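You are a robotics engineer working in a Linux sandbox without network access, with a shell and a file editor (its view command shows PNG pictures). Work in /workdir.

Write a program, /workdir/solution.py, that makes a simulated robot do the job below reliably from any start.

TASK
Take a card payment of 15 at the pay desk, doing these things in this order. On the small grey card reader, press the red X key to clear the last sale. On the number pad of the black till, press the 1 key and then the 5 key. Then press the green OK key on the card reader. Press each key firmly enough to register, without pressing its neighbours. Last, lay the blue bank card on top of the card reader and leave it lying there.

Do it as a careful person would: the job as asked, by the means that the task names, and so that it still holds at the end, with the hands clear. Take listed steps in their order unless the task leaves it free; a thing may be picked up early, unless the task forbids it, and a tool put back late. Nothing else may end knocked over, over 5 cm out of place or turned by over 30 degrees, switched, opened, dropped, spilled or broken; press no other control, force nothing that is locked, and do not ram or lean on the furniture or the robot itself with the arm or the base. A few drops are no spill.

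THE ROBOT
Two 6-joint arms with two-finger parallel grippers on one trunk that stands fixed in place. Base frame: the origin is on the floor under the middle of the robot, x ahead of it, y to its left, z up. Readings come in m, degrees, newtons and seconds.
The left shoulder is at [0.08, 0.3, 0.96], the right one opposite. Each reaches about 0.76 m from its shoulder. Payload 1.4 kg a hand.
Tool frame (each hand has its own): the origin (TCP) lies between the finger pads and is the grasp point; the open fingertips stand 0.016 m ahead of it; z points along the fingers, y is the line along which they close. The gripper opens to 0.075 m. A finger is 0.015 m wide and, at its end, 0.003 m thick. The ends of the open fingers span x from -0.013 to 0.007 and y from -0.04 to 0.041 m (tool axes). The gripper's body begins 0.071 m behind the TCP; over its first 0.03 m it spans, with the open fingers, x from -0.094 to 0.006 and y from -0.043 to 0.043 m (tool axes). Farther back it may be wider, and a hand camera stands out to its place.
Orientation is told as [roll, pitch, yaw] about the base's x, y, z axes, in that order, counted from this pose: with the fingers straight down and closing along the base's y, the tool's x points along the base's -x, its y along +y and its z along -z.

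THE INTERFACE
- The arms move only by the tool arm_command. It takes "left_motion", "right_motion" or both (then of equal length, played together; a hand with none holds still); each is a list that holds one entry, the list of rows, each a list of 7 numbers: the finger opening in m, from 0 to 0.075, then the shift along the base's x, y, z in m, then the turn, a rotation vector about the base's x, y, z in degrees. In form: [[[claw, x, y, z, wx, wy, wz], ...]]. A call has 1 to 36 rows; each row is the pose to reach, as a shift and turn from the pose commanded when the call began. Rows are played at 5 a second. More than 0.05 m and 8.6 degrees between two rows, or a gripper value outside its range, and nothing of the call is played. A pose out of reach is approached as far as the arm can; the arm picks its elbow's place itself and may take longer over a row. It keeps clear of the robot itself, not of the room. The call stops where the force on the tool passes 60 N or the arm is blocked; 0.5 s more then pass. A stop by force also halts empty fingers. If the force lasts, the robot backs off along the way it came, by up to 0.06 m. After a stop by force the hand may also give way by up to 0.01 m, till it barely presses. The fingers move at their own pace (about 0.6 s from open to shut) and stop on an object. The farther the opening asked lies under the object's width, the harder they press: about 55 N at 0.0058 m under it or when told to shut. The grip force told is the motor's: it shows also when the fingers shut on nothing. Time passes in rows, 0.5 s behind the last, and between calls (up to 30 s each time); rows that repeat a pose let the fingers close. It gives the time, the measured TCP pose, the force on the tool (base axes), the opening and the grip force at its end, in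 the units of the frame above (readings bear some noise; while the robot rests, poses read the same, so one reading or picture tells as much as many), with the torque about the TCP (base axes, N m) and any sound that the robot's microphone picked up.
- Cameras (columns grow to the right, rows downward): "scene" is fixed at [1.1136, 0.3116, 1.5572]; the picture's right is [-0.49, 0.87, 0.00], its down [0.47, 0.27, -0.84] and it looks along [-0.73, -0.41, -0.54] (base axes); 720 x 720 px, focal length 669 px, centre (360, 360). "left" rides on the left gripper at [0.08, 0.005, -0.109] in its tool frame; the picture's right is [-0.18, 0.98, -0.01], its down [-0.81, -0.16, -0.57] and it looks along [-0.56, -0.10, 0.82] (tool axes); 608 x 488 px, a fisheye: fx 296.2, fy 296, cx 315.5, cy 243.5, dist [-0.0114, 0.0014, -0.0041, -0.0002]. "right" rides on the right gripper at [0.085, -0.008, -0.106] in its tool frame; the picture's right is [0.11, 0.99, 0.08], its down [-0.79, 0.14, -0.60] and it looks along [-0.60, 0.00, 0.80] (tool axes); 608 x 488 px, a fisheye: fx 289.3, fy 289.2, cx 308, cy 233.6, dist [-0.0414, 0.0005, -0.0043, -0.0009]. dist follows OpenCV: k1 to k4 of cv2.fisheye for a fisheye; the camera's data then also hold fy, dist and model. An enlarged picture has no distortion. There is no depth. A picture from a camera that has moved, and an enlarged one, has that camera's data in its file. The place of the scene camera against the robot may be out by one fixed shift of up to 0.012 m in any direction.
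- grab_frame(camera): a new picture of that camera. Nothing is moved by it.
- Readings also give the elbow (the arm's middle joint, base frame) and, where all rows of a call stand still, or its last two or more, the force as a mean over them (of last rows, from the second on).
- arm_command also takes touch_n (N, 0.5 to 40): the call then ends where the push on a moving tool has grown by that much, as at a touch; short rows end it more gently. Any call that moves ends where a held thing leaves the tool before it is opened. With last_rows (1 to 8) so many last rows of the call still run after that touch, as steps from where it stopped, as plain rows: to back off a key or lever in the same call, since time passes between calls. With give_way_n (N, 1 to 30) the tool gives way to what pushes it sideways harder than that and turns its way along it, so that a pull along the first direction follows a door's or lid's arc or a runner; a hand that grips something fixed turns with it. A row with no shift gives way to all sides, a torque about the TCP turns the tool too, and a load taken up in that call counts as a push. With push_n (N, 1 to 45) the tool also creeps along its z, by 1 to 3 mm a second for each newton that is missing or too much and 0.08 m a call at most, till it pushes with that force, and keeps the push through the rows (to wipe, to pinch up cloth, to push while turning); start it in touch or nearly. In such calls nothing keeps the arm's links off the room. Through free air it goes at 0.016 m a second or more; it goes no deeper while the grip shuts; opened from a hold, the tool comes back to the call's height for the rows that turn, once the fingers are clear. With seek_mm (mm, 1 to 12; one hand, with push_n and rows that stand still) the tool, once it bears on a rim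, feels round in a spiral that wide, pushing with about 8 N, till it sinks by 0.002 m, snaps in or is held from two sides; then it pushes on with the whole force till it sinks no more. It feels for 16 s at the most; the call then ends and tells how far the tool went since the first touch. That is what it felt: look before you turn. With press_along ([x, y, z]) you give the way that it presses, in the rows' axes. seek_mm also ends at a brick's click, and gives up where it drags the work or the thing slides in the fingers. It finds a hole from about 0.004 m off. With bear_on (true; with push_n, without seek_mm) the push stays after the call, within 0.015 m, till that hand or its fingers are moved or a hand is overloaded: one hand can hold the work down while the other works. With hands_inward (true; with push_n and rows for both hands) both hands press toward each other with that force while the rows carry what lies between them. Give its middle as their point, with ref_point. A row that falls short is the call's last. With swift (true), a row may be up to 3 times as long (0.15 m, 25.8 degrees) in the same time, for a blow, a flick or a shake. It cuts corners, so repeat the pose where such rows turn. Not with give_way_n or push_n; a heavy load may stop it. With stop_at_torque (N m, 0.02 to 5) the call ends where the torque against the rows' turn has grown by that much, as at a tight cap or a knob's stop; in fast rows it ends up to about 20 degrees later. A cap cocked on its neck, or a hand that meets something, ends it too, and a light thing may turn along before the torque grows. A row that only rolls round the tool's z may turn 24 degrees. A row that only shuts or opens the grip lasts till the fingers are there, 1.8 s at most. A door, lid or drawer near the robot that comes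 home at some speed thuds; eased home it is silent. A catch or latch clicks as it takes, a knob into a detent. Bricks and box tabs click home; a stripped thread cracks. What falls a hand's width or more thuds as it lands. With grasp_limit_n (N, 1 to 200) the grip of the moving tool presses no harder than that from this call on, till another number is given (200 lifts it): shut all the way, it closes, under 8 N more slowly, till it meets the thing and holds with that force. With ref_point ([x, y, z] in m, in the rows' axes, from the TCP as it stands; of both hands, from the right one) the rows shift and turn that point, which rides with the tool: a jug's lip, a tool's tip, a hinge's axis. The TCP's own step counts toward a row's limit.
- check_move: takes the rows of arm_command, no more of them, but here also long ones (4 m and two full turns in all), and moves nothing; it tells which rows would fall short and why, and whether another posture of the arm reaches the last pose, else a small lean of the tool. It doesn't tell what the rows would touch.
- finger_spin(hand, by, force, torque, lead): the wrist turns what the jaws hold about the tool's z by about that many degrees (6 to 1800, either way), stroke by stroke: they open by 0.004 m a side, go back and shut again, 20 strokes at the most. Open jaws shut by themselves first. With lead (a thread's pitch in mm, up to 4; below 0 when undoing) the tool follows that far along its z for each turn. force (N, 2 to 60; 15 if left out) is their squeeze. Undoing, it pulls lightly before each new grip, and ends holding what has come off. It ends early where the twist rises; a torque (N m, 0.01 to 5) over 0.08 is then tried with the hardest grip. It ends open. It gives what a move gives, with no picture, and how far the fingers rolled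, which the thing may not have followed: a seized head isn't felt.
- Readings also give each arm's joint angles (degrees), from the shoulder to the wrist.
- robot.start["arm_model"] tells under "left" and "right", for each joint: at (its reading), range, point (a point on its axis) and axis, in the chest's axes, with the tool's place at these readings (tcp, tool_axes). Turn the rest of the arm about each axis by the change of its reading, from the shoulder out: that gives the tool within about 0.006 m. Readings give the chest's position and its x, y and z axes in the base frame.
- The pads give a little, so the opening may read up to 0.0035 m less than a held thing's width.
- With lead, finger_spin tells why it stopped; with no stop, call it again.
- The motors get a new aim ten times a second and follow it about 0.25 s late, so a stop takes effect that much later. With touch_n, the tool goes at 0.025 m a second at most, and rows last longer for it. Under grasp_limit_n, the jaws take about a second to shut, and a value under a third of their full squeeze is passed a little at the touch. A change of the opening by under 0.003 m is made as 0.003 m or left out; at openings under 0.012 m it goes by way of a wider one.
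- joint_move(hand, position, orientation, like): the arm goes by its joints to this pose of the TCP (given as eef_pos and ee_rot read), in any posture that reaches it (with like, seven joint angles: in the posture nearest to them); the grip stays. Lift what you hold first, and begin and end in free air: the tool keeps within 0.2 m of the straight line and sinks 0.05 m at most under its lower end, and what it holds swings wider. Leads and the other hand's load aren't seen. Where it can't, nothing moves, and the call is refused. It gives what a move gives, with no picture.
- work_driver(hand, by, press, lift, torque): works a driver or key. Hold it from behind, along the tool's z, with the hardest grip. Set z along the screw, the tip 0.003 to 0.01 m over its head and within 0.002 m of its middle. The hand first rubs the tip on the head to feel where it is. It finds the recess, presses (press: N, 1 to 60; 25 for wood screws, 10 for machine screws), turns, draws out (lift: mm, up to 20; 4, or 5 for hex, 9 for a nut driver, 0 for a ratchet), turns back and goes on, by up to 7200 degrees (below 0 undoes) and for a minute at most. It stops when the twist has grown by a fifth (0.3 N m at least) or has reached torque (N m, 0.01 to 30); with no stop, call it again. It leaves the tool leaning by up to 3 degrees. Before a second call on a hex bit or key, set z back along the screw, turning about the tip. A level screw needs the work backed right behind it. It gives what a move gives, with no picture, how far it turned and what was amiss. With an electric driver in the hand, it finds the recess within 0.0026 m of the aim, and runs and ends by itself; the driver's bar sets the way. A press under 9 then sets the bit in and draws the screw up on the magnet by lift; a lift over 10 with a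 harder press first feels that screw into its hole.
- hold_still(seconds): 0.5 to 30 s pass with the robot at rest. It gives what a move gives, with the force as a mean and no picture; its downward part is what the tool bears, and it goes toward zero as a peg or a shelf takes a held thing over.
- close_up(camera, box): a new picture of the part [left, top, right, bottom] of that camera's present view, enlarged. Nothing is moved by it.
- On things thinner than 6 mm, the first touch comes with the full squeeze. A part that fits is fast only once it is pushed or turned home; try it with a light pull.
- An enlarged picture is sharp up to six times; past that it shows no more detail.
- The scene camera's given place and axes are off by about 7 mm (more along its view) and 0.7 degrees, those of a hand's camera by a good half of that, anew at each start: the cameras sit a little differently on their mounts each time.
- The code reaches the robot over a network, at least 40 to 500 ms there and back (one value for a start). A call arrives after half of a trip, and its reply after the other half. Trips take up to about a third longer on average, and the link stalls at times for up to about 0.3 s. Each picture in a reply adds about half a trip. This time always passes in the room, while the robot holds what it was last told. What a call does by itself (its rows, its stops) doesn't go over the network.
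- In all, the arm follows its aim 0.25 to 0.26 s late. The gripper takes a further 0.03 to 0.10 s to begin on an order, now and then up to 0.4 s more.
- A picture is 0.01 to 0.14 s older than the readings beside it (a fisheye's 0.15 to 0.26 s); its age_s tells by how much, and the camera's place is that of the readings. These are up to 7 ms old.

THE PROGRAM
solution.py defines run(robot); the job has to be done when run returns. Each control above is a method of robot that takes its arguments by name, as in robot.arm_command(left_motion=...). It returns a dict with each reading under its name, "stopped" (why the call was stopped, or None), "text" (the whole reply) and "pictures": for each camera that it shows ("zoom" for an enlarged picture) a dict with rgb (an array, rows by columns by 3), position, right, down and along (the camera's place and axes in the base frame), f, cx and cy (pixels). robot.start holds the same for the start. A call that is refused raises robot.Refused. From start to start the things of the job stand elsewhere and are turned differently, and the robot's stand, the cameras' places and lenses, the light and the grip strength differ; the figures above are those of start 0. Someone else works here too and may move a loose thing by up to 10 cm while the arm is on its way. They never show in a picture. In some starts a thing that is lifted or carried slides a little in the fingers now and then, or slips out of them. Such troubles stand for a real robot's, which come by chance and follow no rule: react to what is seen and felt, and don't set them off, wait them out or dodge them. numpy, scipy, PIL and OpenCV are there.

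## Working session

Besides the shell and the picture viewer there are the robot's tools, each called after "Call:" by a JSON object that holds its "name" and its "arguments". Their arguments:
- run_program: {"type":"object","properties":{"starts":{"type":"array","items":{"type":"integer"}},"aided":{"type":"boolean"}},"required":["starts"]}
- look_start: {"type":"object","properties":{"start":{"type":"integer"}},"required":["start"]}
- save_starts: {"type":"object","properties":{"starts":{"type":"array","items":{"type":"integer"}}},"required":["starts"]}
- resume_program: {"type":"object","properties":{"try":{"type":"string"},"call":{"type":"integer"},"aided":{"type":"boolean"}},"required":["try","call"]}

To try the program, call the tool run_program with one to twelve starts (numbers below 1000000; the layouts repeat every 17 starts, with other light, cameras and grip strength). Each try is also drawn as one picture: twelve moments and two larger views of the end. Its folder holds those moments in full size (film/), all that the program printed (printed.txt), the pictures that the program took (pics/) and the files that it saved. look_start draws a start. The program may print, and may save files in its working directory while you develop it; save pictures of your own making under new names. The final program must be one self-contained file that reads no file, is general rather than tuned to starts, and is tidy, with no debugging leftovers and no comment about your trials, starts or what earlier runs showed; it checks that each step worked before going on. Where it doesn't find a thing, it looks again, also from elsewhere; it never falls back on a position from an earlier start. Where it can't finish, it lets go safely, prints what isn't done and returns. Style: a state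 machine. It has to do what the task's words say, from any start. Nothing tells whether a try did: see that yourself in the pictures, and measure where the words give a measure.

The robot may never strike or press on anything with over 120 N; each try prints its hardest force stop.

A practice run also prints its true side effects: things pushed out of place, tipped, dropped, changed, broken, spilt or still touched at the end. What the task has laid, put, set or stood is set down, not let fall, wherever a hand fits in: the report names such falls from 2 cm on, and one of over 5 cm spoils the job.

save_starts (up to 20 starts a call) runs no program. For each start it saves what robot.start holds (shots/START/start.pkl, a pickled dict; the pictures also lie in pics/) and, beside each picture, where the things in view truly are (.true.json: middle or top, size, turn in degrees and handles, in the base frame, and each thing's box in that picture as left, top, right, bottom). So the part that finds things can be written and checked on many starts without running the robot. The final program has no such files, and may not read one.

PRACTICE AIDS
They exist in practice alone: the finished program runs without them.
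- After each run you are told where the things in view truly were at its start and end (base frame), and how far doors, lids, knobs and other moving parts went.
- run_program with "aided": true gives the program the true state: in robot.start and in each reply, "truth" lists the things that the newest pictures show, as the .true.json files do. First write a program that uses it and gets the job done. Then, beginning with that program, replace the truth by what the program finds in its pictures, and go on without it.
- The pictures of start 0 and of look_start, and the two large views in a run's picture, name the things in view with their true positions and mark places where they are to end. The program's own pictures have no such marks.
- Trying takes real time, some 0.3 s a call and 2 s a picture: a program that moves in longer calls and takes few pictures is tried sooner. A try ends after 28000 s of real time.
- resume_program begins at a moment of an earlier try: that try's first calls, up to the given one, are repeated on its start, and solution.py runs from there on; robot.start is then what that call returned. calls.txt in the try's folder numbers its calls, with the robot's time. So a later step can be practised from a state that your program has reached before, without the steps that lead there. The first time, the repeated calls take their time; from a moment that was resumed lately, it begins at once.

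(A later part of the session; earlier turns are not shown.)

```bash
cd /workdir && cat src/80_job.py
```

```text
# ---------------------------------------------------------------- the job

class State(Enum):
    PREPARE = "readying the hands"
    SURVEY = "finding the things on the desk"
    CLEAR_SALE = "pressing X on the card reader"
    ENTER_ONE = "pressing 1 on the till"
    ENTER_FIVE = "pressing 5 on the till"
    CONFIRM = "pressing OK on the card reader"
    FIND_CARD = "finding the bank card"
    SLIDE_CARD = "sliding the card to the counter's edge"
    TAKE_CARD = "picking up the card"
    LAY_CARD = "laying the card on the card reader"
    CHECK_CARD = "checking that the card lies on the card reader"
    DONE = "done"


KEY_STEPS = {State.CLEAR_SALE: (READER, "X", State.ENTER_ONE), State.ENTER_ONE: (TILL, "1", State.ENTER_FIVE),
             State.ENTER_FIVE: (TILL, "5", State.CONFIRM), State.CONFIRM: (READER, "OK", State.FIND_CARD)}
AFTER_FAILURE = {State.SLIDE_CARD: State.FIND_CARD, State.TAKE_CARD: State.FIND_CARD,
                 State.LAY_CARD: State.CHECK_CARD, State.CHECK_CARD: State.FIND_CARD}
MOST_FAILURES = 6       # in any one state
MOST_STEPS = 90


class Payment:
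    """The state machine. Each state's method does one step, checks it and returns the next state."""

    def __init__(self, robot):
        self.robot = robot
        self.left, self.right = Hand(robot, "left"), Hand(robot, "right")
        self.desk = Desk()
        self.state = State.PREPARE
        self.empty_grip = np.inf    # the left grip force with nothing between the fingers
        self.way_back = None        # poses that put the held card back where it was taken

    def run(self):
        steps = {State.PREPARE: self.prepare, State.SURVEY: self.survey, State.FIND_CARD: self.find_card,
                 State.SLIDE_CARD: self.slide_card, State.TAKE_CARD: self.take_card, State.LAY_CARD: self.lay_card,
                 State.CHECK_CARD: self.check_card, **dict.fromkeys(KEY_STEPS, self.press_key)}
        failures = Counter()
        for _ in range(MOST_STEPS):
            if self.state is State.DONE or failures[self.state] >= MOST_FAILURES:
                break
            DEBUG['state'](self)
            try:
                self.state = steps[self.state]()
            except (Failure, self.robot.Refused) as problem:
                print(f"Trouble while {self.state.value}: {problem}")
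                failures[self.state] += 1
                self.state = State.LAY_CARD if self.holds_card() else AFTER_FAILURE.get(self.state, self.state)
        self.finish()

    # ---- moving

    def travel(self, hand, goal):
        hand.follow(self.desk.route(hand, goal), 0.1 if len(hand.load) else 0.15)

    def visit(self, hand, options):
        """Go to the best of some poses. Tells whether one could be reached."""
        _, poses = self.desk.cheapest(hand, options, hand.claw)
        if poses:
            self.travel(self.use(hand), poses[0])
        return bool(poses)

    def park(self, hand):
        outward = np.sign(ARM_BASE[hand.side][1])
        rest = Pose(np.array([0.26, 0.42 * outward, self.desk.height + 0.17]), attitude(30 * outward, 70, 0))
        if norm(hand.tip.p - rest.p) > 0.03:
            self.travel(hand, rest)

    def use(self, hand):
        """This hand, once the other one is out of its way."""
        self.park(self.right if hand is self.left else self.left)
        return hand

    def hand_for(self, thing):
        return self.right if thing is TILL else self.left

    # ---- looking

    def calibrate(self, hand):
        """Find how a hand's camera sits from its fingertips, seen against the counter's light front."""
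        views, y = [], ARM_BASE[hand.side][1]
        hand.claw, hand.camera_shift = 0.06, np.zeros(3)
        for x, inward in ((0.17, 0), (0.17, 0.3), (0.17, -0.3), (0.2, -0.15), (0.2, 0.15)):
            tip = np.array([x, y * (1 - inward), 0.98])
            self.travel(hand, Pose(tip, attitude(heading(tip - ARM_BASE[hand.side]) / 2, 86, 0)))
            views.append(hand.look(hand.tip.p, 0.065))
            shift, clarity = camera_shift(views)
            DEBUG['log']('fingers', hand.side, shift * 1000, clarity)
            if clarity > 0.55:
                break
        if clarity < 0.25:
            raise Failure(f"the {hand.side} camera does not show its fingertips clearly")
        hand.claw, hand.camera_shift = 0.0, shift

    def spot(self, thing, view):
        """Note roughly where a picture shows a thing. Tells whether it does."""
        expected = self.desk.places.get(thing)
        if thing is CARD:
            pose = find_card(view, self.desk.top, expected)
        else:
            pose = find_keypad(view, thing, self.desk.height, expected)
        DEBUG['seen'](self, 'spot', thing, pose)
        if pose is not None:
            self.desk.places[thing] = pose
        return pose is not None

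    def measure(self, hand, thing):
        """Note exactly where a thing is, from a close look with this hand's camera. Tells whether it showed."""
        def look(margin):
            view = hand.look(places[thing](thing.outline), margin)
            return view if self.spot(thing, view) else None

        places = self.desk.places
        view = look(0.025) or (look(0.12) and look(0.025))
        pose = view and (places[thing] if thing is CARD else refine_keypad(view, thing, places[thing]))
        if pose is not None and pose.R[2, 2] > 0.985 and abs(pose.p[2] - self.desk.height) < 0.035:
            pose = hand.learn(pose)
            if pose.R[2, 2] > 0.998:
                pose = pose.turned(rot("z", pose.yaw) @ pose.R.T, pose(thing.outline.mean(0)))
                self.desk.height = pose.p[2]
        elif thing is not CARD:
            pose = None
        DEBUG['seen'](self, 'measure', thing, pose)
        places[thing] = pose or places[thing]
        return pose is not None

    def scene_views(self):
        """The scene camera's picture, then enlarged parts of it."""
        whole = View(self.robot.grab_frame(camera="scene")["pictures"]["scene"])
        yield whole
        for y in (0.2, -0.25, 0.5):
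            middle = np.array([0.55, y, self.desk.height])
            if whole.sees(middle):
                yield View(self.robot.close_up(camera="scene", box=whole.box_round(middle, 0.28))["pictures"]["zoom"])

    def search_views(self, thing):
        """Pictures from ever more places, for as long as a thing is not found."""
        hand, desk = self.hand_for(thing), self.desk
        yield from self.scene_views()
        if thing in desk.places and self.visit(hand, lookout_options(hand, desk.places[thing](thing.outline.mean(0)))):
            yield hand.look()
        if thing is TILL:
            points = [(0.64, y, desk.height + 0.21) for y in (-0.28, -0.1, -0.45)]
        else:
            for y in (0.25, 0.5, 0.0):
                if self.visit(hand, overlook_options(desk.top, y)):
                    yield hand.look()
            points = [(x, y, desk.height + 0.07) for x in (0.6, 0.42) for y in (0.15, 0.35, 0.0)]
        for point in np.array(points):
            if self.visit(hand, lookout_options(hand, point)):
                yield hand.look()
                yield hand.look(point - 0.06 * UP, 0.15)
        if not len(hand.load):
            self.park(hand)
        yield from self.scene_views()

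    def locate(self, thing):
        if not any(self.spot(thing, view) for view in self.search_views(thing)):
            raise Failure(f"the {thing.name} is nowhere to be seen")

    def track(self, hand, thing):
        """Look at a thing again. Returns the motion that takes poses planned for it to where it is seen now."""
        places = self.desk.places
        before = places[thing]
        if not self.measure(hand, thing):
            if norm(places[thing].p - before.p) < 0.03:
                self.desk.shunned.append(hand.tip)
            if places[thing] is before:
                self.locate(thing)
            raise Failure(f"the {thing.name} did not show clearly where it was expected")
        if thing is CARD and abs(wrap(places[thing].yaw - before.yaw)) > 90:
            places[thing] = places[thing] @ upright([0, 0, 0], 180)
        if norm(places[thing].p - before.p) > 0.04 or abs(wrap(places[thing].yaw - before.yaw)) > 12:
            raise Failure(f"the {thing.name} is not where it was seen before")
        return places[thing] @ before.inverse()

    def measure_edge(self, hand):
        """Take the counter's edge from a close look beside the card. Tells whether it showed."""
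        top = self.desk.top
        guess = top @ upright([0, top.local(self.desk.places[CARD].p)[1], 0], 0)
        edge = find_edge(hand.look(guess([[0, -0.08, 0], [0, 0.08, 0]])), guess, 0.025, 0.1, 4)
        DEBUG['log']('edge', edge and guess.local(edge.p)[0] * 1000, edge and edge.yaw, DEBUG['edge'])
        self.desk.edge = edge or self.desk.edge
        return edge is not None

    # ---- the keys

    def prepare(self):
        for hand in (self.left, self.right):
            if hand.tip.p[2] < 0.97:
                hand.move(Pose(np.r_[hand.tip.p[:2], 1.0], hand.tip.R), 0.12)
        for hand in (self.right, self.left):
            self.calibrate(hand)
            self.park(hand)
        return State.SURVEY

    def survey(self):
        for thing in (TILL, READER):
            self.locate(thing)
        return State.CLEAR_SALE

    def aim(self, hand, device, label, R):
        """Close in on a key until two looks agree on its place. Returns the pose that touches it and its normal."""
        last = None
        for height in (0.02, 0.008, 0.008, 0.008):
            self.track(hand, device)
            pad = self.desk.places[device] @ device.pad
            normal = pad.R[:, 2]
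            contact = touching(pad(device.key(label)), R, normal)
            hand.settle(contact.shifted(height * normal))
            DEBUG['log']('aim', contact.p * 1000, pad.R.T @ (hand.tip.p - contact.p) * 1000)
            if last and all(norm(np.cross(pose.p - contact.p, normal)) < 0.2 * device.key_size
                            for pose in (last, hand.tip)):
                return contact, normal
            last = contact
        self.desk.shunned.append(contact)
        hand.move(contact.shifted(0.04 * normal))
        raise Failure("the fingertips do not come to rest over the key")

    def press_key(self):
        device, label, next_state = KEY_STEPS[self.state]
        hand = self.use(self.hand_for(device))
        contact, above = self.desk.choose(hand, press_options(hand, device, self.desk.places[device], label))
        self.travel(hand, above)
        for force in (8, 14, 24):
            if hand.push(*self.aim(hand, device, label, contact.R), force):
                return next_state
        self.desk.shunned.append(contact)
        raise Failure("the key did not click")

    # ---- the card

    def holds_card(self):
        """Whether the card is still between the fingers, which then squeeze harder than when empty."""
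        hand = self.left
        if hand.claw > 0 or hand.reading("grip_force") < 1.1 * self.empty_grip:
            hand.load = hand.load[:0]
        return len(hand.load) > 0

    def find_card(self):
        """Find the card, the counter's edge near it, and what lies in between."""
        hand, desk = self.left, self.desk
        hand.claw = 0.0
        self.locate(CARD)
        if box_distance(desk.places[READER].local(desk.places[CARD].p), READER_HALF) < -0.01:
            return State.CHECK_CARD
        self.travel(self.use(hand), *desk.choose(hand, overlook_options(desk.top, desk.places[CARD].p[1])))
        view = hand.look()
        self.spot(CARD, view)
        self.empty_grip = hand.reading("grip_force")
        desk.edge = find_edge(view, upright([0.35, view.tip.p[1], desk.height], 0), 0.13, 0.25, 14)
        if desk.edge is None:
            desk.shunned.append(hand.tip)
            raise Failure("the counter's edge does not show")
        points = find_clutter(view, desk.edge)
        sight_lines = points + np.linspace(0, 0.2, 6)[:, None, None] * (view.camera.p - points)
        desk.clutter = points[(desk.device_distance(sight_lines).min(0) > 0.015)
                              & (box_distance(desk.places[CARD].local(points), CARD_HALF) > 0.005)]
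        return State.SLIDE_CARD

    def can_take_card(self):
        """Whether the card's end stands out far enough over the edge, at a place where the hand can take it."""
        desk = self.desk
        card = desk.top.inverse() @ desk.places[CARD]
        card = upright(card.p, wrap(card.yaw, 180))
        desk.places[CARD] = desk.top @ card
        fingertips = card([[GRIP_DEPTH - CARD_HALF[0], y, 0] for y in (-FINGER_FACE, FINGER_FACE)])
        return (fingertips[:, 0].max() < -0.008 and abs(card.yaw) < 32
                and desk.cheapest(self.left, desk.grasps(self.left)(desk.places[CARD]), GRIP_OPENING)[0] < 25)

    def slide_card(self):
        """Look where the card has got to; unless it can be taken there, give its rim one more push."""
        hand, desk = self.left, self.desk
        expected = desk.places[CARD]
        self.travel(hand, *desk.choose(hand, hover_options(hand, expected)))
        if not self.measure(hand, CARD):
            desk.shunned.append(hand.tip)
            raise Failure("the card did not show clearly where it was expected")
        DEBUG['log']('missed by', (desk.places[CARD].p - expected.p) * 1000, wrap(desk.places[CARD].yaw - expected.yaw, 180))
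        if norm(desk.places[CARD].p - expected.p) > 0.04:
            raise Failure("the card is not where it was expected")
        inside = desk.top.local(desk.places[CARD].p)[0]
        if inside < 0.09 and not self.measure_edge(hand) and inside < 0.055:
            desk.shunned.append(hand.tip)
            raise Failure("the counter's edge does not show beside the card")
        if self.can_take_card():
            return State.TAKE_CARD
        point, way, after = next_push(desk, hand)
        point = point - 0.003 * UP - 0.001 * unit(way)
        first, last, above = desk.choose(hand, stroke_options(hand, point - 0.009 * unit(way), point + way))
        self.travel(hand, above)
        hand.stroke(first, last)
        desk.places[CARD] = after
        return State.SLIDE_CARD

    def take_card(self):
        """Raise the card's overhanging end with the lower finger, then shut the fingers on its faces."""
        hand, desk = self.left, self.desk
        grasp, ready = desk.choose(hand, desk.grasps(hand)(desk.places[CARD]), GRIP_OPENING)
        hand.claw = GRIP_OPENING
        self.travel(hand, ready)
        grasp = self.track(hand, CARD) @ grasp
        upper, across = upper_side(grasp.R), desk.top.R[:, 0]
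        self.way_back = lowering_poses(desk.places[CARD].shifted(0.005 * across), grasp.R)
        hand.move(grasp.shifted(0.004 * UP - 0.026 * grasp.R[:, 2]))
        hand.settle(grasp, 0.03)
        DEBUG['film'](self)
        under = grasp.shifted(GRIP_OPENING / 2 * upper)
        over_edge = under.shifted(0.01 * UP + 0.003 * across)
        raised = over_edge.shifted((-0.045 * grasp.R[2, 2] / upper[2] - GRIP_OPENING / 2) * upper)
        hand.follow(hand.line(grasp, under) + hand.line(under, over_edge) + hand.line(over_edge, raised), 0.02)
        DEBUG['film'](self)
        hand.follow([hand.joints] * 5, 0.02, claw=0.012)
        DEBUG['film'](self)
        hand.load = HELD_CARD
        hand.grip(0.0)
        DEBUG['held'](self)
        if not self.holds_card():
            raise Failure("the fingers hold nothing")
        hand.move(raised.shifted(0.03 * UP + 0.025 * across), 0.05)
        DEBUG['film'](self)
        if not self.holds_card():
            raise Failure("the card has slipped out of the fingers")
        return State.LAY_CARD

    def set_down(self, hold, release, clear):
        """Rest the held card's far end, let its near end down with the lower finger, and draw back."""
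        hand = self.left
        down, back = hand.line(hold, release), hand.line(release, clear)
        hand.move(hold.shifted(0.02 * UP))
        hand.settle(hold, 0.03)
        DEBUG['held'](self)
        DEBUG['film'](self)
        if not self.holds_card():
            raise Failure("the card has slipped out of the fingers")
        with suppress(Failure):
            hand.grip(0.012)
        hand.load = hand.load[:0]
        DEBUG['film'](self)
        hand.follow(down, 0.012, claw=LAY_OPENING)
        DEBUG['film'](self)
        hand.follow(back, 0.04)
        DEBUG['film'](self)
        hand.lift(0.06)

    def lay_card(self):
        hand, desk = self.left, self.desk
        roll = 90 * np.sign(self.way_back[0].R[2, 1])

        def options():
            """Laying it with the same face up or, at a cost, with the other one."""
            return [(cost + extra, poses) for sign, extra in ((1, 0), (-1, 15))
                    for cost, poses in lay_options(desk.places[READER], sign * roll)]

        hold, *_ = desk.choose(hand, options(), LAY_OPENING)
        self.travel(hand, *desk.choose(hand, carry_options(hand, hold, desk.places[READER])))
        self.track(hand, READER)
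        alike = [(cost, poses) for cost, poses in options() if norm(to_rotvec(poses[0].R @ hold.R.T)) < 30]
        self.set_down(*desk.choose(hand, alike, LAY_OPENING))
        return State.CHECK_CARD

    def check_card(self):
        hand, desk = self.left, self.desk
        hand.claw = 0.0
        for _ in range(2):
            deck = desk.places[READER] @ DECK
            self.travel(hand, *desk.choose(hand, lookout_options(hand, deck.p, deck.R[:, 2])))
            view = hand.look(deck.p, 0.11)
            self.spot(READER, view)
            if find_card_on_reader(view, desk.places[READER]):
                return State.DONE
            desk.shunned.append(hand.tip)
        raise Failure("the card does not show on the card reader")

    def finish(self):
        """Leave the hands empty and clear, and tell how far the job got."""
        try:
            if self.holds_card():
                self.travel(self.left, self.way_back[0].shifted(0.03 * (UP + self.desk.top.R[:, 0])))
                self.set_down(*self.way_back)
            for hand in (self.left, self.right):
                self.park(hand)
        except (Failure, self.robot.Refused) as problem:
            print(f"The hands stay where they are: {problem}")
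        DEBUG['end'](self)
        if self.state is State.DONE:
            print("The payment is taken and the card lies on the card reader.")
        else:
            states = list(State)
            print("Not done: " + "; ".join(state.value for state in states[states.index(self.state):-1]))


def run(robot):
    Payment(robot).run()
```

```bash
cd /workdir && cat src/20_fingers.py src/30_keypads.py src/40_card.py src/75_push.py dev/dbg.py
```

```text
# ---------------------------------------------------------------- the fingers
# A hand's pose is that of its tip frame: tool axes, origin in the middle of the fingers' ends.

TIP_AHEAD = 0.016
FINGER_FACE = 0.0065


def finger_thickness(back):
    return np.interp(back, [0.0, 0.027, 0.07], [0.0029, 0.0075, 0.026])


def hidden_by_hand(eye, points, opening):
    """Which points the fingers and the gripper hide from the camera at eye, all in the tip frame."""
    ray = points - eye
    share = (FINGER_FACE - eye[0]) / np.minimum(ray[..., 0], -1e-6)
    side, back = np.abs(eye[1] + share * ray[..., 1]), -eye[2] - share * ray[..., 2]
    finger = (back > -0.0005) & (side < opening / 2 + finger_thickness(back) + 0.0003) \
        & (side > opening / 2 * (1 - back / 0.09) - 0.003)
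    return (share < 1) & (finger | (back > 0.058))


def finger_outline(opening):
    """Points on the outline of the fingertips as their camera sees it, and the outward directions."""
    back = np.linspace(0.003, 0.021, 10)
    points, outward = [], []
    for side in (-1, 1):
        points += [[FINGER_FACE, side * (opening / 2 + finger_thickness(b)), -b] for b in back]
        outward += [[0, side, 0]] * len(back)
        points += [[FINGER_FACE, side * (opening / 2 + y), -0.001] for y in (0.0012, 0.0016, 0.002)]
        outward += [[0, 0, 1.7]] * 3
    return np.array(points), np.array(outward)


def camera_shift(views):
    """How far a hand's camera sits from its given place (tool axes), and how clearly its fingers show.

    The views show the dark fingers before different backgrounds, of which the lightest counts."""
    view = views[-1]
    grey = np.max([blur(log_grey(each.rgb), 1.0) for each in views], 0)
    points, outward = finger_outline(view.opening)
    ray = unit(-view.tip.local(view.camera.p))
    across = unit(np.cross(ray, [0, 1, 0]))
    axes = np.array([np.cross(across, ray), across, ray])
    shift, clarity = np.zeros(3), 0.0
    for spans, counts, gap in (((0.012, 0.012, 0.021), (49, 35, 29), 0.0006),
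                               ((0.0008, 0.0012, 0.003), (13, 17, 17), 0.0003)):
        shifts = shift + np.array(list(product(*map(np.linspace, np.negative(spans), spans, counts)))) @ axes
        step = np.concatenate([view.sample(view.tip(points + gap * outward - some[:, None]), grey)
                               - view.sample(view.tip(points - gap * outward - some[:, None]), grey)
                               for some in np.array_split(shifts, 4)])
        parts = np.array([np.tanh(step[:, part] / 0.6).mean(1)
                          for part in (outward[:, 1] < 0, outward[:, 1] > 0, outward[:, 2] > 0)])
        best = parts.sum(0).argmax()
        shift, clarity = shifts[best], parts[:, best].min()
    return shift, clarity


# ---------------------------------------------------------------- keypads

@dataclass(eq=False)
class Device:
    """A thing with a keypad. Its own frame stands upright on the counter, y pointing up the keypad."""
    name: str
    pad: Pose           # plane of the key tops
    keys: dict          # label: (column, row)
    pitch: float
    key_size: float
    red: str
    green: str
    light_keys: bool
    panels: list        # (x0, x1, y0, y1, brightness) round the keys; the first spans them all
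    solids: list        # (x0, x1, y0, y1, height at y0, height at y1)

    def key(self, label):
        return np.array([*self.keys[label], 0]) * self.pitch

    @property
    def outline(self):
        x0, x1, y0, y1 = self.panels[0][:4]
        return self.pad([[x, y, 0] for x in (x0, x1) for y in (y0, y1)])

    def drawing(self, step):
        """Brightness and redness of the keypad as seen square on."""
        x, y, _ = np.moveaxis(plane_grid(self.panels[0][:4], step), -1, 0)

        def cover(x0, x1, y0, y1):
            return (np.clip(np.minimum(x - x0, x1 - x) / step + 0.5, 0, 1)
                    * np.clip(np.minimum(y - y0, y1 - y) / step + 0.5, 0, 1))[..., None]

        layers = [(panel[:4], (panel[4], 0)) for panel in self.panels]
        for label in self.keys:
            middle = np.repeat(self.key(label)[:2], 2)
            hue = (label == self.red) - (label == self.green)
            layers.append((middle + np.array([-1, 1, -1, 1]) * 0.5 * self.key_size,
                           (0.55 if hue else float(self.light_keys), hue)))
            layers.append((middle + np.array([-0.15, 0.15, -0.25, 0.25]) * self.key_size,
                           (0.55 if self.light_keys else 0.9, 0.6 * hue)))
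        image = np.zeros((*x.shape, 2)) + layers[0][1]
        for box, value in layers:
            image += cover(*box) * (value - image)
        return image.astype(np.float32)


def key_grid(rows, first_column):
    return {label: (first_column + column, row)
            for row, line in enumerate(rows) for column, label in enumerate(line.split()) if label != "."}


READER = Device(
    name="card reader", pad=Pose(np.array([0, -0.074, 0.0261]), rot("x", 10.8)),
    keys=key_grid(["X 0 OK", "7 8 9", "4 5 6", "1 2 3"], -1),
    pitch=0.0165, key_size=0.0135, red="X", green="OK", light_keys=False,
    panels=[(-0.036, 0.036, -0.009, 0.114, 1.0), (-0.031, 0.031, 0.061, 0.103, -0.2),
            (-0.021, 0.021, 0.074, 0.087, 0.8)],
    solids=[(-0.04, 0.04, -0.085, 0.03, 0.024, 0.044), (-0.04, 0.04, 0.03, 0.085, 0.051, 0.053)])
READER_HALF = np.array([0.04, 0.085])
DECK = Pose(np.array([0, 0, 0.0395]), READER.pad.R)     # the reader's sloping top, at its middle

TILL = Device(
    name="till", pad=Pose(np.array([0, 0, 0.155]), rot("x", 17.7)),
    keys=key_grid(["0 00 C . g h CASH", "1 2 3 . e f SUB", "4 5 6 . c d CARD", "7 8 9 . a b VOID"], -1),
    pitch=0.024, key_size=0.02, red="VOID", green="CASH", light_keys=True,
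    panels=[(-0.054, 0.144, -0.027, 0.09, 0.0)],
    solids=[(-0.17, 0.17, -0.1, 0.15, 0.121, 0.201), (-0.17, 0.17, 0.15, 0.28, 0.23, 0.23),
            (-0.18, 0.18, -0.12, 0.28, 0.09, 0.09), (-0.08, 0.08, -0.15, -0.12, 0.06, 0.06)])


def redness(rgb):
    """Above zero where a colour is red, below zero where it is green."""
    r, g, b = np.moveaxis(rgb, -1, 0)
    return (np.maximum(r - np.maximum(g, b), 0) - 1.5 * np.maximum(g - np.maximum(r, 0.9 * b), 0)) \
        / (rgb.max(-1) + 25)


def masked_correlation(image, seen, template):
    """Normalised correlation at each place of the template, over the seen pixels only, and their share."""
    def total(a, b):
        return cv2.matchTemplate(a.astype(np.float32), b.astype(np.float32), cv2.TM_CCORR)

    ones = np.ones_like(template)
    image = (image - image.mean()) * seen
    count = np.maximum(total(seen, ones), 1)
    mean_i, mean_t = total(image, ones) / count, total(seen, template) / count
    var_i = total(image ** 2, ones) / count - mean_i ** 2
    var_t = total(seen, template ** 2) / count - mean_t ** 2
    covariance = total(image, template) / count - mean_i * mean_t
    return covariance / np.sqrt(np.maximum(var_i, 2e-4) * np.maximum(var_t, 4e-3)), count / ones.size


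def match_keypad(view, device, guess, reach, yaws=(0,), heights=(0,)):
    """The best fit of the keypad's drawing within reach of a guessed pose: (score, pose)."""
    step = device.pitch / 12
    x0, x1, y0, y1 = device.panels[0][:4]
    grid = plane_grid((x0 - reach, x1 + reach, y0 - reach, y1 + reach), step)
    drawing = blur(device.drawing(step), 0.9)
    pattern = drawing[..., 0] - blur(drawing[..., 0], 7)
    best = (0.0, guess)
    for yaw, height in product(yaws, heights):
        body = guess.turned(rot("z", yaw), guess(device.pad.p))
        ray = body(device.pad.p) - view.camera.p
        body = body.shifted(ray * height / ray[2])
        pad = body @ device.pad
        seen = view.sees(pad(grid)).astype(np.float32)
        patch = blur(view.sample(pad(grid)), 0.9)
        grey = log_grey(patch)
        grey -= blur(grey * seen, 7) / (blur(seen, 7) + 1e-3)
        shape, share = masked_correlation(grey, seen, pattern)
        colour, _ = masked_correlation(redness(patch), seen, drawing[..., 1])
        score = (0.65 * shape + 0.35 * colour) * np.minimum(share / 0.4, 1)
        row, column = np.unravel_index(score.argmax(), score.shape)
        if score[row, column] > best[0]:
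            best = (score[row, column], body.shifted(pad.R @ [column * step - reach, row * step - reach, 0]))
    return best


def key_glyphs(view, device, pad, slack):
    """Labels of the keys whose lettering shows, and the pixel of each lettering's middle."""
    step = device.pitch / 60
    half = 0.55 * device.pitch
    grid = plane_grid((-half, half, -half, half), step)
    inner = np.abs(grid).max(-1) < 0.4 * device.key_size
    stroke = cv2.getStructuringElement(cv2.MORPH_ELLIPSE, (13, 13))
    labels, pixels = [], []
    for label in device.keys:
        points = pad(grid + device.key(label))
        if len(label) > 2 or not view.sees(points[inner]).all():
            continue
        grey = blur(view.sample(points).min(-1), 0.8)
        ink = cv2.morphologyEx(grey, cv2.MORPH_BLACKHAT if device.light_keys else cv2.MORPH_TOPHAT, stroke)
        strength = np.percentile(ink[inner], 97)
        parts = [grid[b[:, 1], b[:, 0]] for b in blobs(ink > max(0.5 * strength, 6), 25)]
        parts = [p for p in parts if np.abs(p.mean(0)).max() < slack * device.key_size
                 and np.ptp(p, axis=0).max() < 0.85 * device.key_size]
        if parts:
            low, high = np.vstack(parts).min(0), np.vstack(parts).max(0)
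            if 0.28 < (high - low)[1] / device.key_size < 0.75:
                labels.append(label)
                pixels.append(view.project(pad((low + high) / 2 + device.key(label))))
    return labels, np.array(pixels)


def refine_keypad(view, device, guess):
    """The device's exact pose from the lettering of its keys, or None."""
    def misses(pose):
        offsets = pose(points) - view.camera.p
        return offsets - view.rays(pixels) * norm(offsets)[:, None]

    body = guess
    for slack in (0.4, 0.33, 0.33, 0.3):
        labels, pixels = key_glyphs(view, device, body @ device.pad, slack)
        if len(labels) < 4:
            return None
        points = device.pad([device.key(label) for label in labels])
        body = fit_pose(misses, guess, guess(points.mean(0)), 0.00012)
    good = norm(misses(body)) < 0.035 * device.pitch
    return body if good.sum() >= max(6, 0.7 * len(good)) else None


def keypad_guesses(view, device, height):
    """Poses at which a red and a green patch of the picture would be the device's red and green key."""
    hue = redness(blur(view.rgb, 0.8))
    model = device.pad([device.key(device.red), device.key(device.green)])
    spots = []
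    for sign, key in zip((1, -1), model):
        found = []
        for level in (0.1, 0.25):
            mask = cv2.morphologyEx((sign * hue > level).astype(np.uint8), cv2.MORPH_CLOSE, np.ones((3, 3)))
            for blob in blobs(mask, 4):
                points = view.hit(blob, UP * (height + key[2]))
                middle = points.mean(0)
                if (0.3 < norm(np.ptp(points, axis=0)) / device.key_size < 3.5 and within_reach(middle)
                        and all(norm(middle - other) > 0.004 for other in found)):
                    found.append(middle)
        spots.append(found)
    for red, green in product(*spots):
        if 0.7 < norm(green - red) / norm(model[1] - model[0]) < 1.4:
            body = upright(np.zeros(3), heading(green - red) - heading(model[1] - model[0]))
            yield body.shifted((red + green) / 2 - body(model.mean(0)))


def find_keypad(view, device, height, expected=None):
    """Rough pose of the device in a picture: near where it is expected, else by its coloured keys."""
    fits = [(0.0, None)]
    if expected is not None:
        fits.append(match_keypad(view, device, expected, 0.045, (-5, 0, 5), (-0.012, 0, 0.012)))
    if fits[-1][0] < 0.6:
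        fits += [match_keypad(view, device, guess, 0.01, (-12, -6, 0, 6, 12))
                 for guess in keypad_guesses(view, device, height)]
    score, body = max(fits, key=lambda fit: fit[0])
    if score > 0.25:
        depth = 0.04 * (view.camera.p[2] - body(device.pad.p)[2])
        score, body = match_keypad(view, device, body, 0.008, (-3, -1.5, 0, 1.5, 3),
                                   (0,) if view.tip is None else depth * np.arange(-2, 3))
    DEBUG['score'] = score
    return body if score > 0.42 else None


# ---------------------------------------------------------------- the card and the counter
# The card's frame lies in its upper face, x along its length.
# The edge's frame lies on the counter's near edge, x pointing across the counter.

CARD_HALF = np.array([0.043, 0.027])


class Card:
    name = "bank card"
    outline = np.array([[x, y, 0] for x in (-1, 1) for y in (-1, 1)]) * [*CARD_HALF, 0]


CARD = Card()


def card_outline(count=16):
    """Points along the card's four sides, one side a row, and the outward directions."""
    outward = np.array([[1, 0, 0], [0, 1, 0], [-1, 0, 0], [0, -1, 0]], float)[:, None].repeat(count, 1)
    along = np.cross(UP, outward) * np.linspace(-0.85, 0.85, count)[:, None]
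    return (outward + along) * [*CARD_HALF, 0], outward


def box_distance(xy, half):
    """Distance from a centred rectangle; below zero inside it."""
    beyond = np.abs(xy[..., :2]) - half
    return norm(np.maximum(beyond, 0)) + np.minimum(beyond.max(-1), 0)


def blueness(rgb):
    r, g, b = np.moveaxis(np.log(rgb + 20), -1, 0)
    return np.minimum(0.7 * g + 0.3 * b, b + 0.05) - r


def card_guesses(view, plane):
    """Poses in a plane at which a blue patch of the picture would be the card."""
    hue = blueness(blur(view.rgb, 1.2))
    found = []
    for level in np.arange(0.3, -0.11, -0.05):
        mask = cv2.morphologyEx((hue > level).astype(np.uint8), cv2.MORPH_OPEN, np.ones((3, 3)))
        for blob in blobs(mask, 60):
            hull = cv2.convexHull(blob.astype(np.float32))
            if len(blob) < 0.6 * cv2.contourArea(hull):
                continue
            points = plane.local(view.hit(hull[:, 0], plane.p, plane.R[:, 2]))
            middle, size, angle = cv2.minAreaRect((1000 * points[:, :2]).astype(np.float32))
            if not (55 < max(size) < 125 and 33 < min(size) < 85):
                continue
            card = plane @ upright(np.r_[middle, 0] / 1000, angle + 90 * (size[0] < size[1]))
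            scale = 2000 * CARD_HALF.sum() / sum(size)
            for guess in (card.shifted((scale - 1) * (card.p - view.camera.p)), card):
                if (within_reach(guess.p) and abs(plane.local(guess.p)[2]) < 0.07
                        and all(norm(guess.p - other) > 0.006 for other in found)):
                    found.append(guess.p)
                    yield guess


def card_border(view, card, reach):
    """Pixels at which the card's colour ends near each point of its outline, and which of them are clear."""
    points, outward = card_outline()
    pixels = view.project(card(points))
    face = card(plane_grid((-0.032, 0.032, -0.02, 0.02), 0.004))
< truncated 2 characters >  shown = view.sees(face)
    if shown.sum() < 20:
        return pixels, np.zeros(points.shape[:2], bool)
    nearest = np.argsort(norm(card(points).reshape(-1, 1, 3) - face[shown]), axis=1)[:, :40]
    colour = np.median(view.sample(face)[shown][nearest], 1, keepdims=True)

    along = unit(np.gradient(pixels, axis=1))
    out = view.project(card(points + reach * outward)) - pixels
    out -= along * (out * along).sum(-1, keepdims=True)
    pixels, along, out = (v.reshape(-1, 1, 2) for v in (pixels, along, out))
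    width, reach = 6, np.clip(norm(out), 1.5, 60)
    count = round(2 * reach.max()) + 2 * width
    offsets = np.arange(-count, count + 1) / 2
    lines = pixels + offsets[:, None] * unit(out)
    rgb = np.mean([view.colours(lines + shift * along) for shift in (-1, 0, 1)], 0)

    unlike = np.tanh(np.hypot((blueness(colour) - blueness(rgb)) / 0.2, (log_grey(rgb) - log_grey(colour)) / 0.9))
    unlike = ndimage.uniform_filter1d(unlike, width + 1, axis=1)
    unlike = np.minimum.accumulate(unlike[:, ::-1], axis=1)[:, ::-1]        # passes over the chip and the lettering
    rise = (unlike[:, width:] - 1.5 * unlike[:, :-width])[:, width // 2:-width // 2]
    rise *= np.abs(offsets[width:-width]) <= reach + 1
    window = np.arange(len(rise))[:, None], rise.argmax(1)[:, None] + np.arange(2 * width + 1)
    rgb, lines = rgb[window], lines[window]
    slope = np.maximum((np.gradient(rgb, axis=1) * (rgb[:, -1:] - rgb[:, :1])).sum(-1), 1e-3) ** 2
    border = (lines * slope[..., None]).sum(1) / slope.sum(1)[:, None]
    clear = (rise.max(1) > 0.12) & view.sees(view.hit(lines, card.p, card.R[:, 2])).all(1) \
        & (blueness(rgb[:, :3].mean(1)) > blueness(rgb[:, -3:].mean(1)) + 0.02)
    return border.reshape(4, -1, 2), clear.reshape(4, -1)


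def trace_card(view, guess):
    """The share of the card's outline that shows near a guess and the card's exact pose, or (0, None)."""
    def misses(pose):
        offsets = pose(points) - view.camera.p
        normals = unit(np.cross(offsets, np.cross(UP, outward) @ pose.R.T))
        return (normals * rays).sum(-1) * norm(offsets) * clear

    points, outward = card_outline()
    pixel = max(norm(guess.p - view.camera.p) / view.focal[0], 0.0003)
    card = guess
    for reach, tilt_doubt in ((0.014, 2.0), (0.01, 3.0), (0.005, 4.0), (0.001, 4.0)):
        pixels, clear = card_border(view, card, reach)
        if np.sort(clear.sum(1))[2] < 4:
            return 0.0, None
        rays = view.rays(pixels)
        card = fit_pose(misses, guess, guess.p, 0.7 * pixel, tilt_doubt)
    good = clear & (np.abs(misses(card)) < 1.3 * pixel)
    shown = view.sees(card(points))
    if good.sum(1).min() < 2 or good.sum() < max(0.6 * shown.sum(), 24) or norm(card.p - guess.p) > 0.06:
        return 0.0, None
    face, around = card(plane_grid((-0.036, 0.036, -0.02, 0.02), 0.004)), card(points + 0.005 * outward)
    seen, face, around = view.sees(face), view.sample(face), view.sample(around)[shown]
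    grey = log_grey(face)
    even = np.percentile(np.abs(grey - ndimage.median_filter(grey, 7))[seen], 70) < 0.12
    blue = np.percentile(blueness(face)[seen], 25) > np.median(blueness(around)) + 0.06
    return (good.mean(), card) if even and blue else (0.0, None)


def find_card(view, plane, expected=None):
    """Pose of the card, which lies in or near the given plane, or None."""
    share, card = (0.0, None) if expected is None else trace_card(view, expected)
    if card is None:
        fits = [trace_card(view, guess) for guess in card_guesses(view, plane)]
        share, card = max(fits, key=lambda fit: fit[0], default=(0.0, None))
    DEBUG['share'] = share
    return card


def find_card_on_reader(view, reader):
    """Pose of the card if it lies on the reader's top, or None. Keys and display may stand out of it."""
    grid = plane_grid((-0.12, 0.12, -0.12, 0.12), 0.002)
    deck = reader @ DECK
    hue = blueness(blur(view.sample(deck(grid)), 0.5))
    seen = view.sees(deck(grid)) & (box_distance(grid + [0, 0.03, 0], (0.026, 0.054)) > 0)
    near = seen & (box_distance(grid, READER_HALF) < 0.005)
    if near.sum() < 600:
        return None
    plain, bluest = np.percentile(hue[near], [45, 95])
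    votes = seen * np.sign(hue - max((plain + bluest) / 2, plain + 0.1))
    fits = []
    for yaw in range(-90, 90, 5):
        shape = box_distance(plane_grid((-0.052, 0.052, -0.052, 0.052), 0.002) @ rot("z", yaw), CARD_HALF) < 0
        score = cv2.filter2D(votes, -1, shape / shape.sum())
        fits.append((score.max(), upright(grid.reshape(-1, 3)[score.argmax()], yaw)))
    score, card = max(fits, key=lambda fit: fit[0])
    DEBUG['log']('on deck', score, bluest - plain, card.p * 1000, card.yaw)
    return deck @ card if score > 0.17 and box_distance(card.p, READER_HALF) < -0.004 else None


def warmth(rgb):
    """High on the counter's wooden front, low on its dark top."""
    r, g, b = np.moveaxis(np.log(rgb + 12), -1, 0)
    return r + g - b


def find_edge(view, guess, reach, length, turn):
    """The counter's near edge in the plane of a guess and within reach of it, or None."""
    edge, clarity = guess, 0.0
    for reach, turns, step in ((reach, np.arange(-turn, turn + 0.1, 0.5), 0.0015),
                               (0.003, np.arange(-0.8, 0.9, 0.1), 0.0003)):
        grid = plane_grid((-reach - 4 * step, reach + 24 * step, -length / 3, length / 3), step) * [1, 3, 1]
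        fits = []
        for angle in turns:
            frame = edge @ upright(np.zeros(3), angle)
            image, seen = warmth(view.sample(frame(grid))), view.sees(frame(grid))
            top = ndimage.maximum_filter1d(image, 19, axis=1)[:, 15:-13]
            seen = seen[:, 1:-27] & seen[:, 7:-21]
            rise = np.tanh(np.maximum(image[:, 2:-26] - top, 0) / 0.7) + 0.3 * (image[:, 3:-25] - image[:, 5:-23])
            score = (rise * seen).sum(0) / np.maximum(seen.sum(0), 0.3 * len(seen))
            fits.append((score.max(), frame @ upright([score.argmax() * step - reach, 0, 0], 0)))
        score, edge = max(fits, key=lambda fit: fit[0])
        clarity = max(clarity, score)
    DEBUG['edge'] = clarity
    return edge if clarity > 0.35 else None


def find_clutter(view, edge):
    """Points of the counter's top on which something lighter than the top shows."""
    grid = edge(plane_grid((0.012, 0.5, -0.7, 0.7), 0.004))
    seen = view.sees(grid)
    light = warmth(view.sample(grid))
    top = ndimage.grey_opening(np.where(seen, light, 9), 35)
    mask = ndimage.binary_opening(seen & (light > top + 0.8), np.ones((2, 2)))
    return grid[::2, ::2][mask[::2, ::2]]


# ---------------------------------------------------------------- sliding the card
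# Points of the counter's top are complex numbers here, in the edge's frame; turns are in radians.

EDGE_MARGIN = 0.014     # how far the card's middle stays on the counter while its end overhangs
SAFE_MARGIN = 0.03      # and how far until the last, short push
FRICTION_ARM = 0.037    # mean lever of the friction under the card
MAP_STEP = 0.004


def rim_pushes():
    """Straight pushes on the card's rim that don't slip, in its frame: points, ways, the card's shifts and turns."""
    pushes = []
    for inward, along, slant, length in product((1, 1j, -1, -1j), (-0.7, -0.35, 0, 0.35, 0.7),
                                                np.radians([-28, -14, 0, 14, 28]), (0.015, 0.03, 0.055)):
        rim = inward * (1j * along - 1)
        point, way = complex(*CARD_HALF * [rim.real, rim.imag]), length * inward * np.exp(1j * slant)
        turn = steepest = 0.0
        for step in [way / 8] * 8:
            step *= np.exp(-1j * turn)
            spin = (point.conjugate() * step).imag / (FRICTION_ARM ** 2 + abs(point) ** 2)
            steepest = max(steepest, abs(np.angle((step - 1j * spin * point) / inward, deg=True)))
            turn += spin
        if steepest < 33:
            pushes.append((point, way, way + point * (1 - np.exp(1j * turn)), turn))
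    return map(np.array, zip(*pushes))


def grasp_costs(desk, hand, middle):
    """A function that tells how awkward it is to take the card at a place along the edge, with a yaw."""
    places, yaws = middle + np.arange(-0.3, 0.31, 0.03), np.arange(-24, 25, 12)
    grasps = desk.grasps(hand, step=6)
    costs = [[0.5 * min(desk.cheapest(hand, grasps(desk.top @ upright([EDGE_MARGIN, place, 0], yaw)), GRIP_OPENING)[0], 80)
              + (yaw / 14) ** 2 for yaw in yaws] for place in places]
    return RegularGridInterpolator((places, yaws), costs, bounds_error=False, fill_value=np.inf)


def next_push(desk, hand):
    """The first push of a series that brings the card to the edge: its point, its way and the card's pose after it."""
    def room(distances, at):
        at = (at - complex(*grid[0, 0, :2])) / MAP_STEP
        return ndimage.map_coordinates(distances, [at.imag, at.real], order=0, mode="nearest")

    def on_top(at):
        return desk.top([at.real, at.imag, 0])

    start = desk.top.inverse() @ desk.places[CARD]
    grid = plane_grid((-0.06, 0.6, start.p[1] - 0.4, start.p[1] + 0.4), MAP_STEP)
    to_devices = desk.device_distance(desk.top(grid) + 0.005 * UP)
    to_things = np.minimum(to_devices, KDTree(desk.clutter[:, :2]).query(desk.top(grid)[..., :2])[0])
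    shoulder = complex(*desk.top.local(ARM_BASE[hand.side])[:2])
    outline = np.array([complex(*CARD_HALF * corner) for corner in product((-1, -0.33, 0.33, 1), (-1, 0, 1))])
    points, ways, shifts, turns = rim_pushes()
    taking = grasp_costs(desk, hand, start.p[1])

    here, facing = complex(*start.p[:2]), np.exp(1j * np.radians(start.yaw))
    at, axis, cost, first = np.array([[here]]), np.array([[facing]]), 0.0, np.arange(len(ways))
    best = (np.inf, 0, 1)
    for depth in range(12):
        way, shift = axis * ways, axis * shifts
        finger = at + axis * points - 0.01 * way / abs(way)
        away = np.cos(np.angle(way / (finger - shoulder)))      # fingertips that are pushed away from the arm jam
        cost = cost + 1 + (turns / 0.6) ** 2 + shortfall(-away, 0, 0.15) + shortfall(finger.real, 0.016, 0.003) \
            + shortfall(room(to_devices, finger), 0.04, 0.008) + shortfall(room(to_things, finger), 0.016, 0.004)
        first = np.broadcast_to(first, cost.shape)
        for last in (True, False):
            share = (at.real - EDGE_MARGIN) / np.maximum(-shift.real, 1e-6) if last else np.ones(cost.shape)
            ends, axes = at + share * shift, axis * np.exp(1j * share * turns)
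            if last:
                fits = (share > 0) & (share < 1.2) & (share * abs(way) < 0.035)
            else:
                fits = (ends.real > np.minimum(at.real, SAFE_MARGIN)) & (cost < best[0] - 1)
            ends, axes = ends[fits], axes[fits]
            gaps = room(to_things, ends[:, None] + axes[:, None] * outline).min(1)
            total = cost[fits] + shortfall(gaps, 0.02, 0.014) + shortfall(gaps, 0.008, 0.003)
            if last and fits.any():
                total += taking((ends.imag, wrap(np.angle(axes, deg=True), 180)))
                best = min(best, (total.min(), first[fits][total.argmin()], 1 if depth else share[fits][total.argmin()]))
        order = np.argsort(total + ends.real / 0.05 + 1.5 * abs(axes.imag))
        cells = np.round([ends.real / 0.012, ends.imag / 0.016, np.angle(axes ** 2) / 0.35]).T @ [1e6, 1e3, 1]
        keep = order[np.sort(np.unique(cells[order], return_index=True)[1])[:500], None]
        at, axis, cost, first = ends[keep], axes[keep], total[keep], first[fits][keep]
    cost, push, share = best
    if cost == np.inf:
        raise Failure("there is no way to slide the card to the edge")
    point = here + facing * points[push]
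    DEBUG['log']('push', cost, 'at', start.p[:2] * 1000, round(wrap(start.yaw, 180)), 'point', np.round(points[push] * 1000), 'way', np.round(share * facing * ways[push] * 1000), 'turn', np.degrees(share * turns[push]))
    return (on_top(point), on_top(point + share * facing * ways[push]) - on_top(point),
            upright(on_top(here + share * facing * shifts[push]), desk.places[CARD].yaw + np.degrees(share * turns[push])))




import pickle,time
np.set_printoptions(precision=1,suppress=True,linewidth=190)
DEBUG={'n':-1,'t':0}
def _log(*a):
    with open('log.txt','a') as f: print('%5.1f'%DEBUG['t'],*[round(float(x),2) if isinstance(x,(float,np.floating)) else x for x in a],file=f)
def truth(r):
    T=DEBUG.setdefault('T',{});T.update({o['name']:o for o in r.get('truth',[])});return T
def _told(h):
    DEBUG['t']=h.readings['time'];truth(h.readings)
    t=[l for l in h.readings['text'].split('\n') if l.strip() and not l.startswith(('left','right','chest','time'))]
    if t: _log('   told:',t)
    e=h.read_tip.p-forward(h.side,h.command).p
    if norm(e)>.03: _log('   lagging',e*1e3,h.reading('contact_force'))
def _view(v):
    DEBUG['n']+=1
    d=dict(v.__dict__);d['rgb']=v.rgb.astype(np.uint8);d['camera']=(v.camera.p,v.camera.R);d['tip']=v.tip and (v.tip.p,v.tip.R)
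    j=DEBUG.get('job');d['places']={k.name:(p.p,p.R) for k,p in j.desk.places.items()};d['top']=(j.desk.top.p,j.desk.top.R)
    pickle.dump(d,open('v%03d.pkl'%DEBUG['n'],'wb'))
def _state(j):
    DEBUG['job']=j
    if j.state is State.PREPARE: truth(j.robot.start)
    if SKIP_KEYS and j.state is State.CLEAR_SALE: j.state=State.CONFIRM
    _log('==',j.state.name)
def _seen(j,how,thing,p):
    if how=='spot' and p is not None: DEBUG['sc']=DEBUG.get('share' if thing is CARD else 'score');return
    t=DEBUG['T'].get(thing.name)
    if how=='measure' and p is not None and t: DEBUG['err']=np.array(t['centre'])-p.p-[0,0,.0265*(thing is READER)]
    _log(' ',how,thing.name,'v%d'%DEBUG['n'],p and p.p*1e3,p and round(p.yaw),DEBUG.get('share' if thing is CARD else 'score'))
def _where(j):
    h=j.left;t=DEBUG['T'].get('bank card');r=DEBUG['T'].get('card reader')
    if not(t and r and 'err' in DEBUG): return ()
    return 'in hand',h.tip.local(t['centre']-DEBUG['err'])*1e3,'on reader',upright(r['centre'],r['yaw']).local(t['centre'])*1e3+[0,0,26.5],round(wrap(t['yaw']-r['yaw'],180)),'reader',np.array(r['centre'][:2])*1e3
def _held(j):
    h=j.left;_log('  held',h.opening,h.reading('grip_force'),j.empty_grip,*_where(j)[:2],'dip',round(np.degrees(np.arcsin(-h.tip.R[2,2]))),'lag',(h.read_tip.p-forward(h.side,h.command).p)*1e3)
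def _film(j):
    if FILM: j.left.look(j.left.tip([0,0,.025]),.06)
    _log('  film v%d'%DEBUG['n'],*_where(j))
def _pressed(h,c,n):
    T=DEBUG['T'];_log('  pressed',h.clicks,(h.tip.p-c.p)*1e3,h.reading('contact_force'))
    if PRESS_PICS: h.look(h.tip.p,0.03);_log('  press pic',DEBUG['n'])
def _end(j):
    _log('offsets',j.left.offsets,j.right.offsets,'cpu',time.process_time())
DEBUG.update(log=_log,told=_told,view=_view,state=_state,seen=_seen,held=_held,film=_film,pressed=_pressed,end=_end)
_print=print
def print(*a,**k):
    if 'file' not in k: _log('!!',*a)
    _print(*a,**k)
SKIP_KEYS=False
PRESS_PICS=False
FILM=False
```

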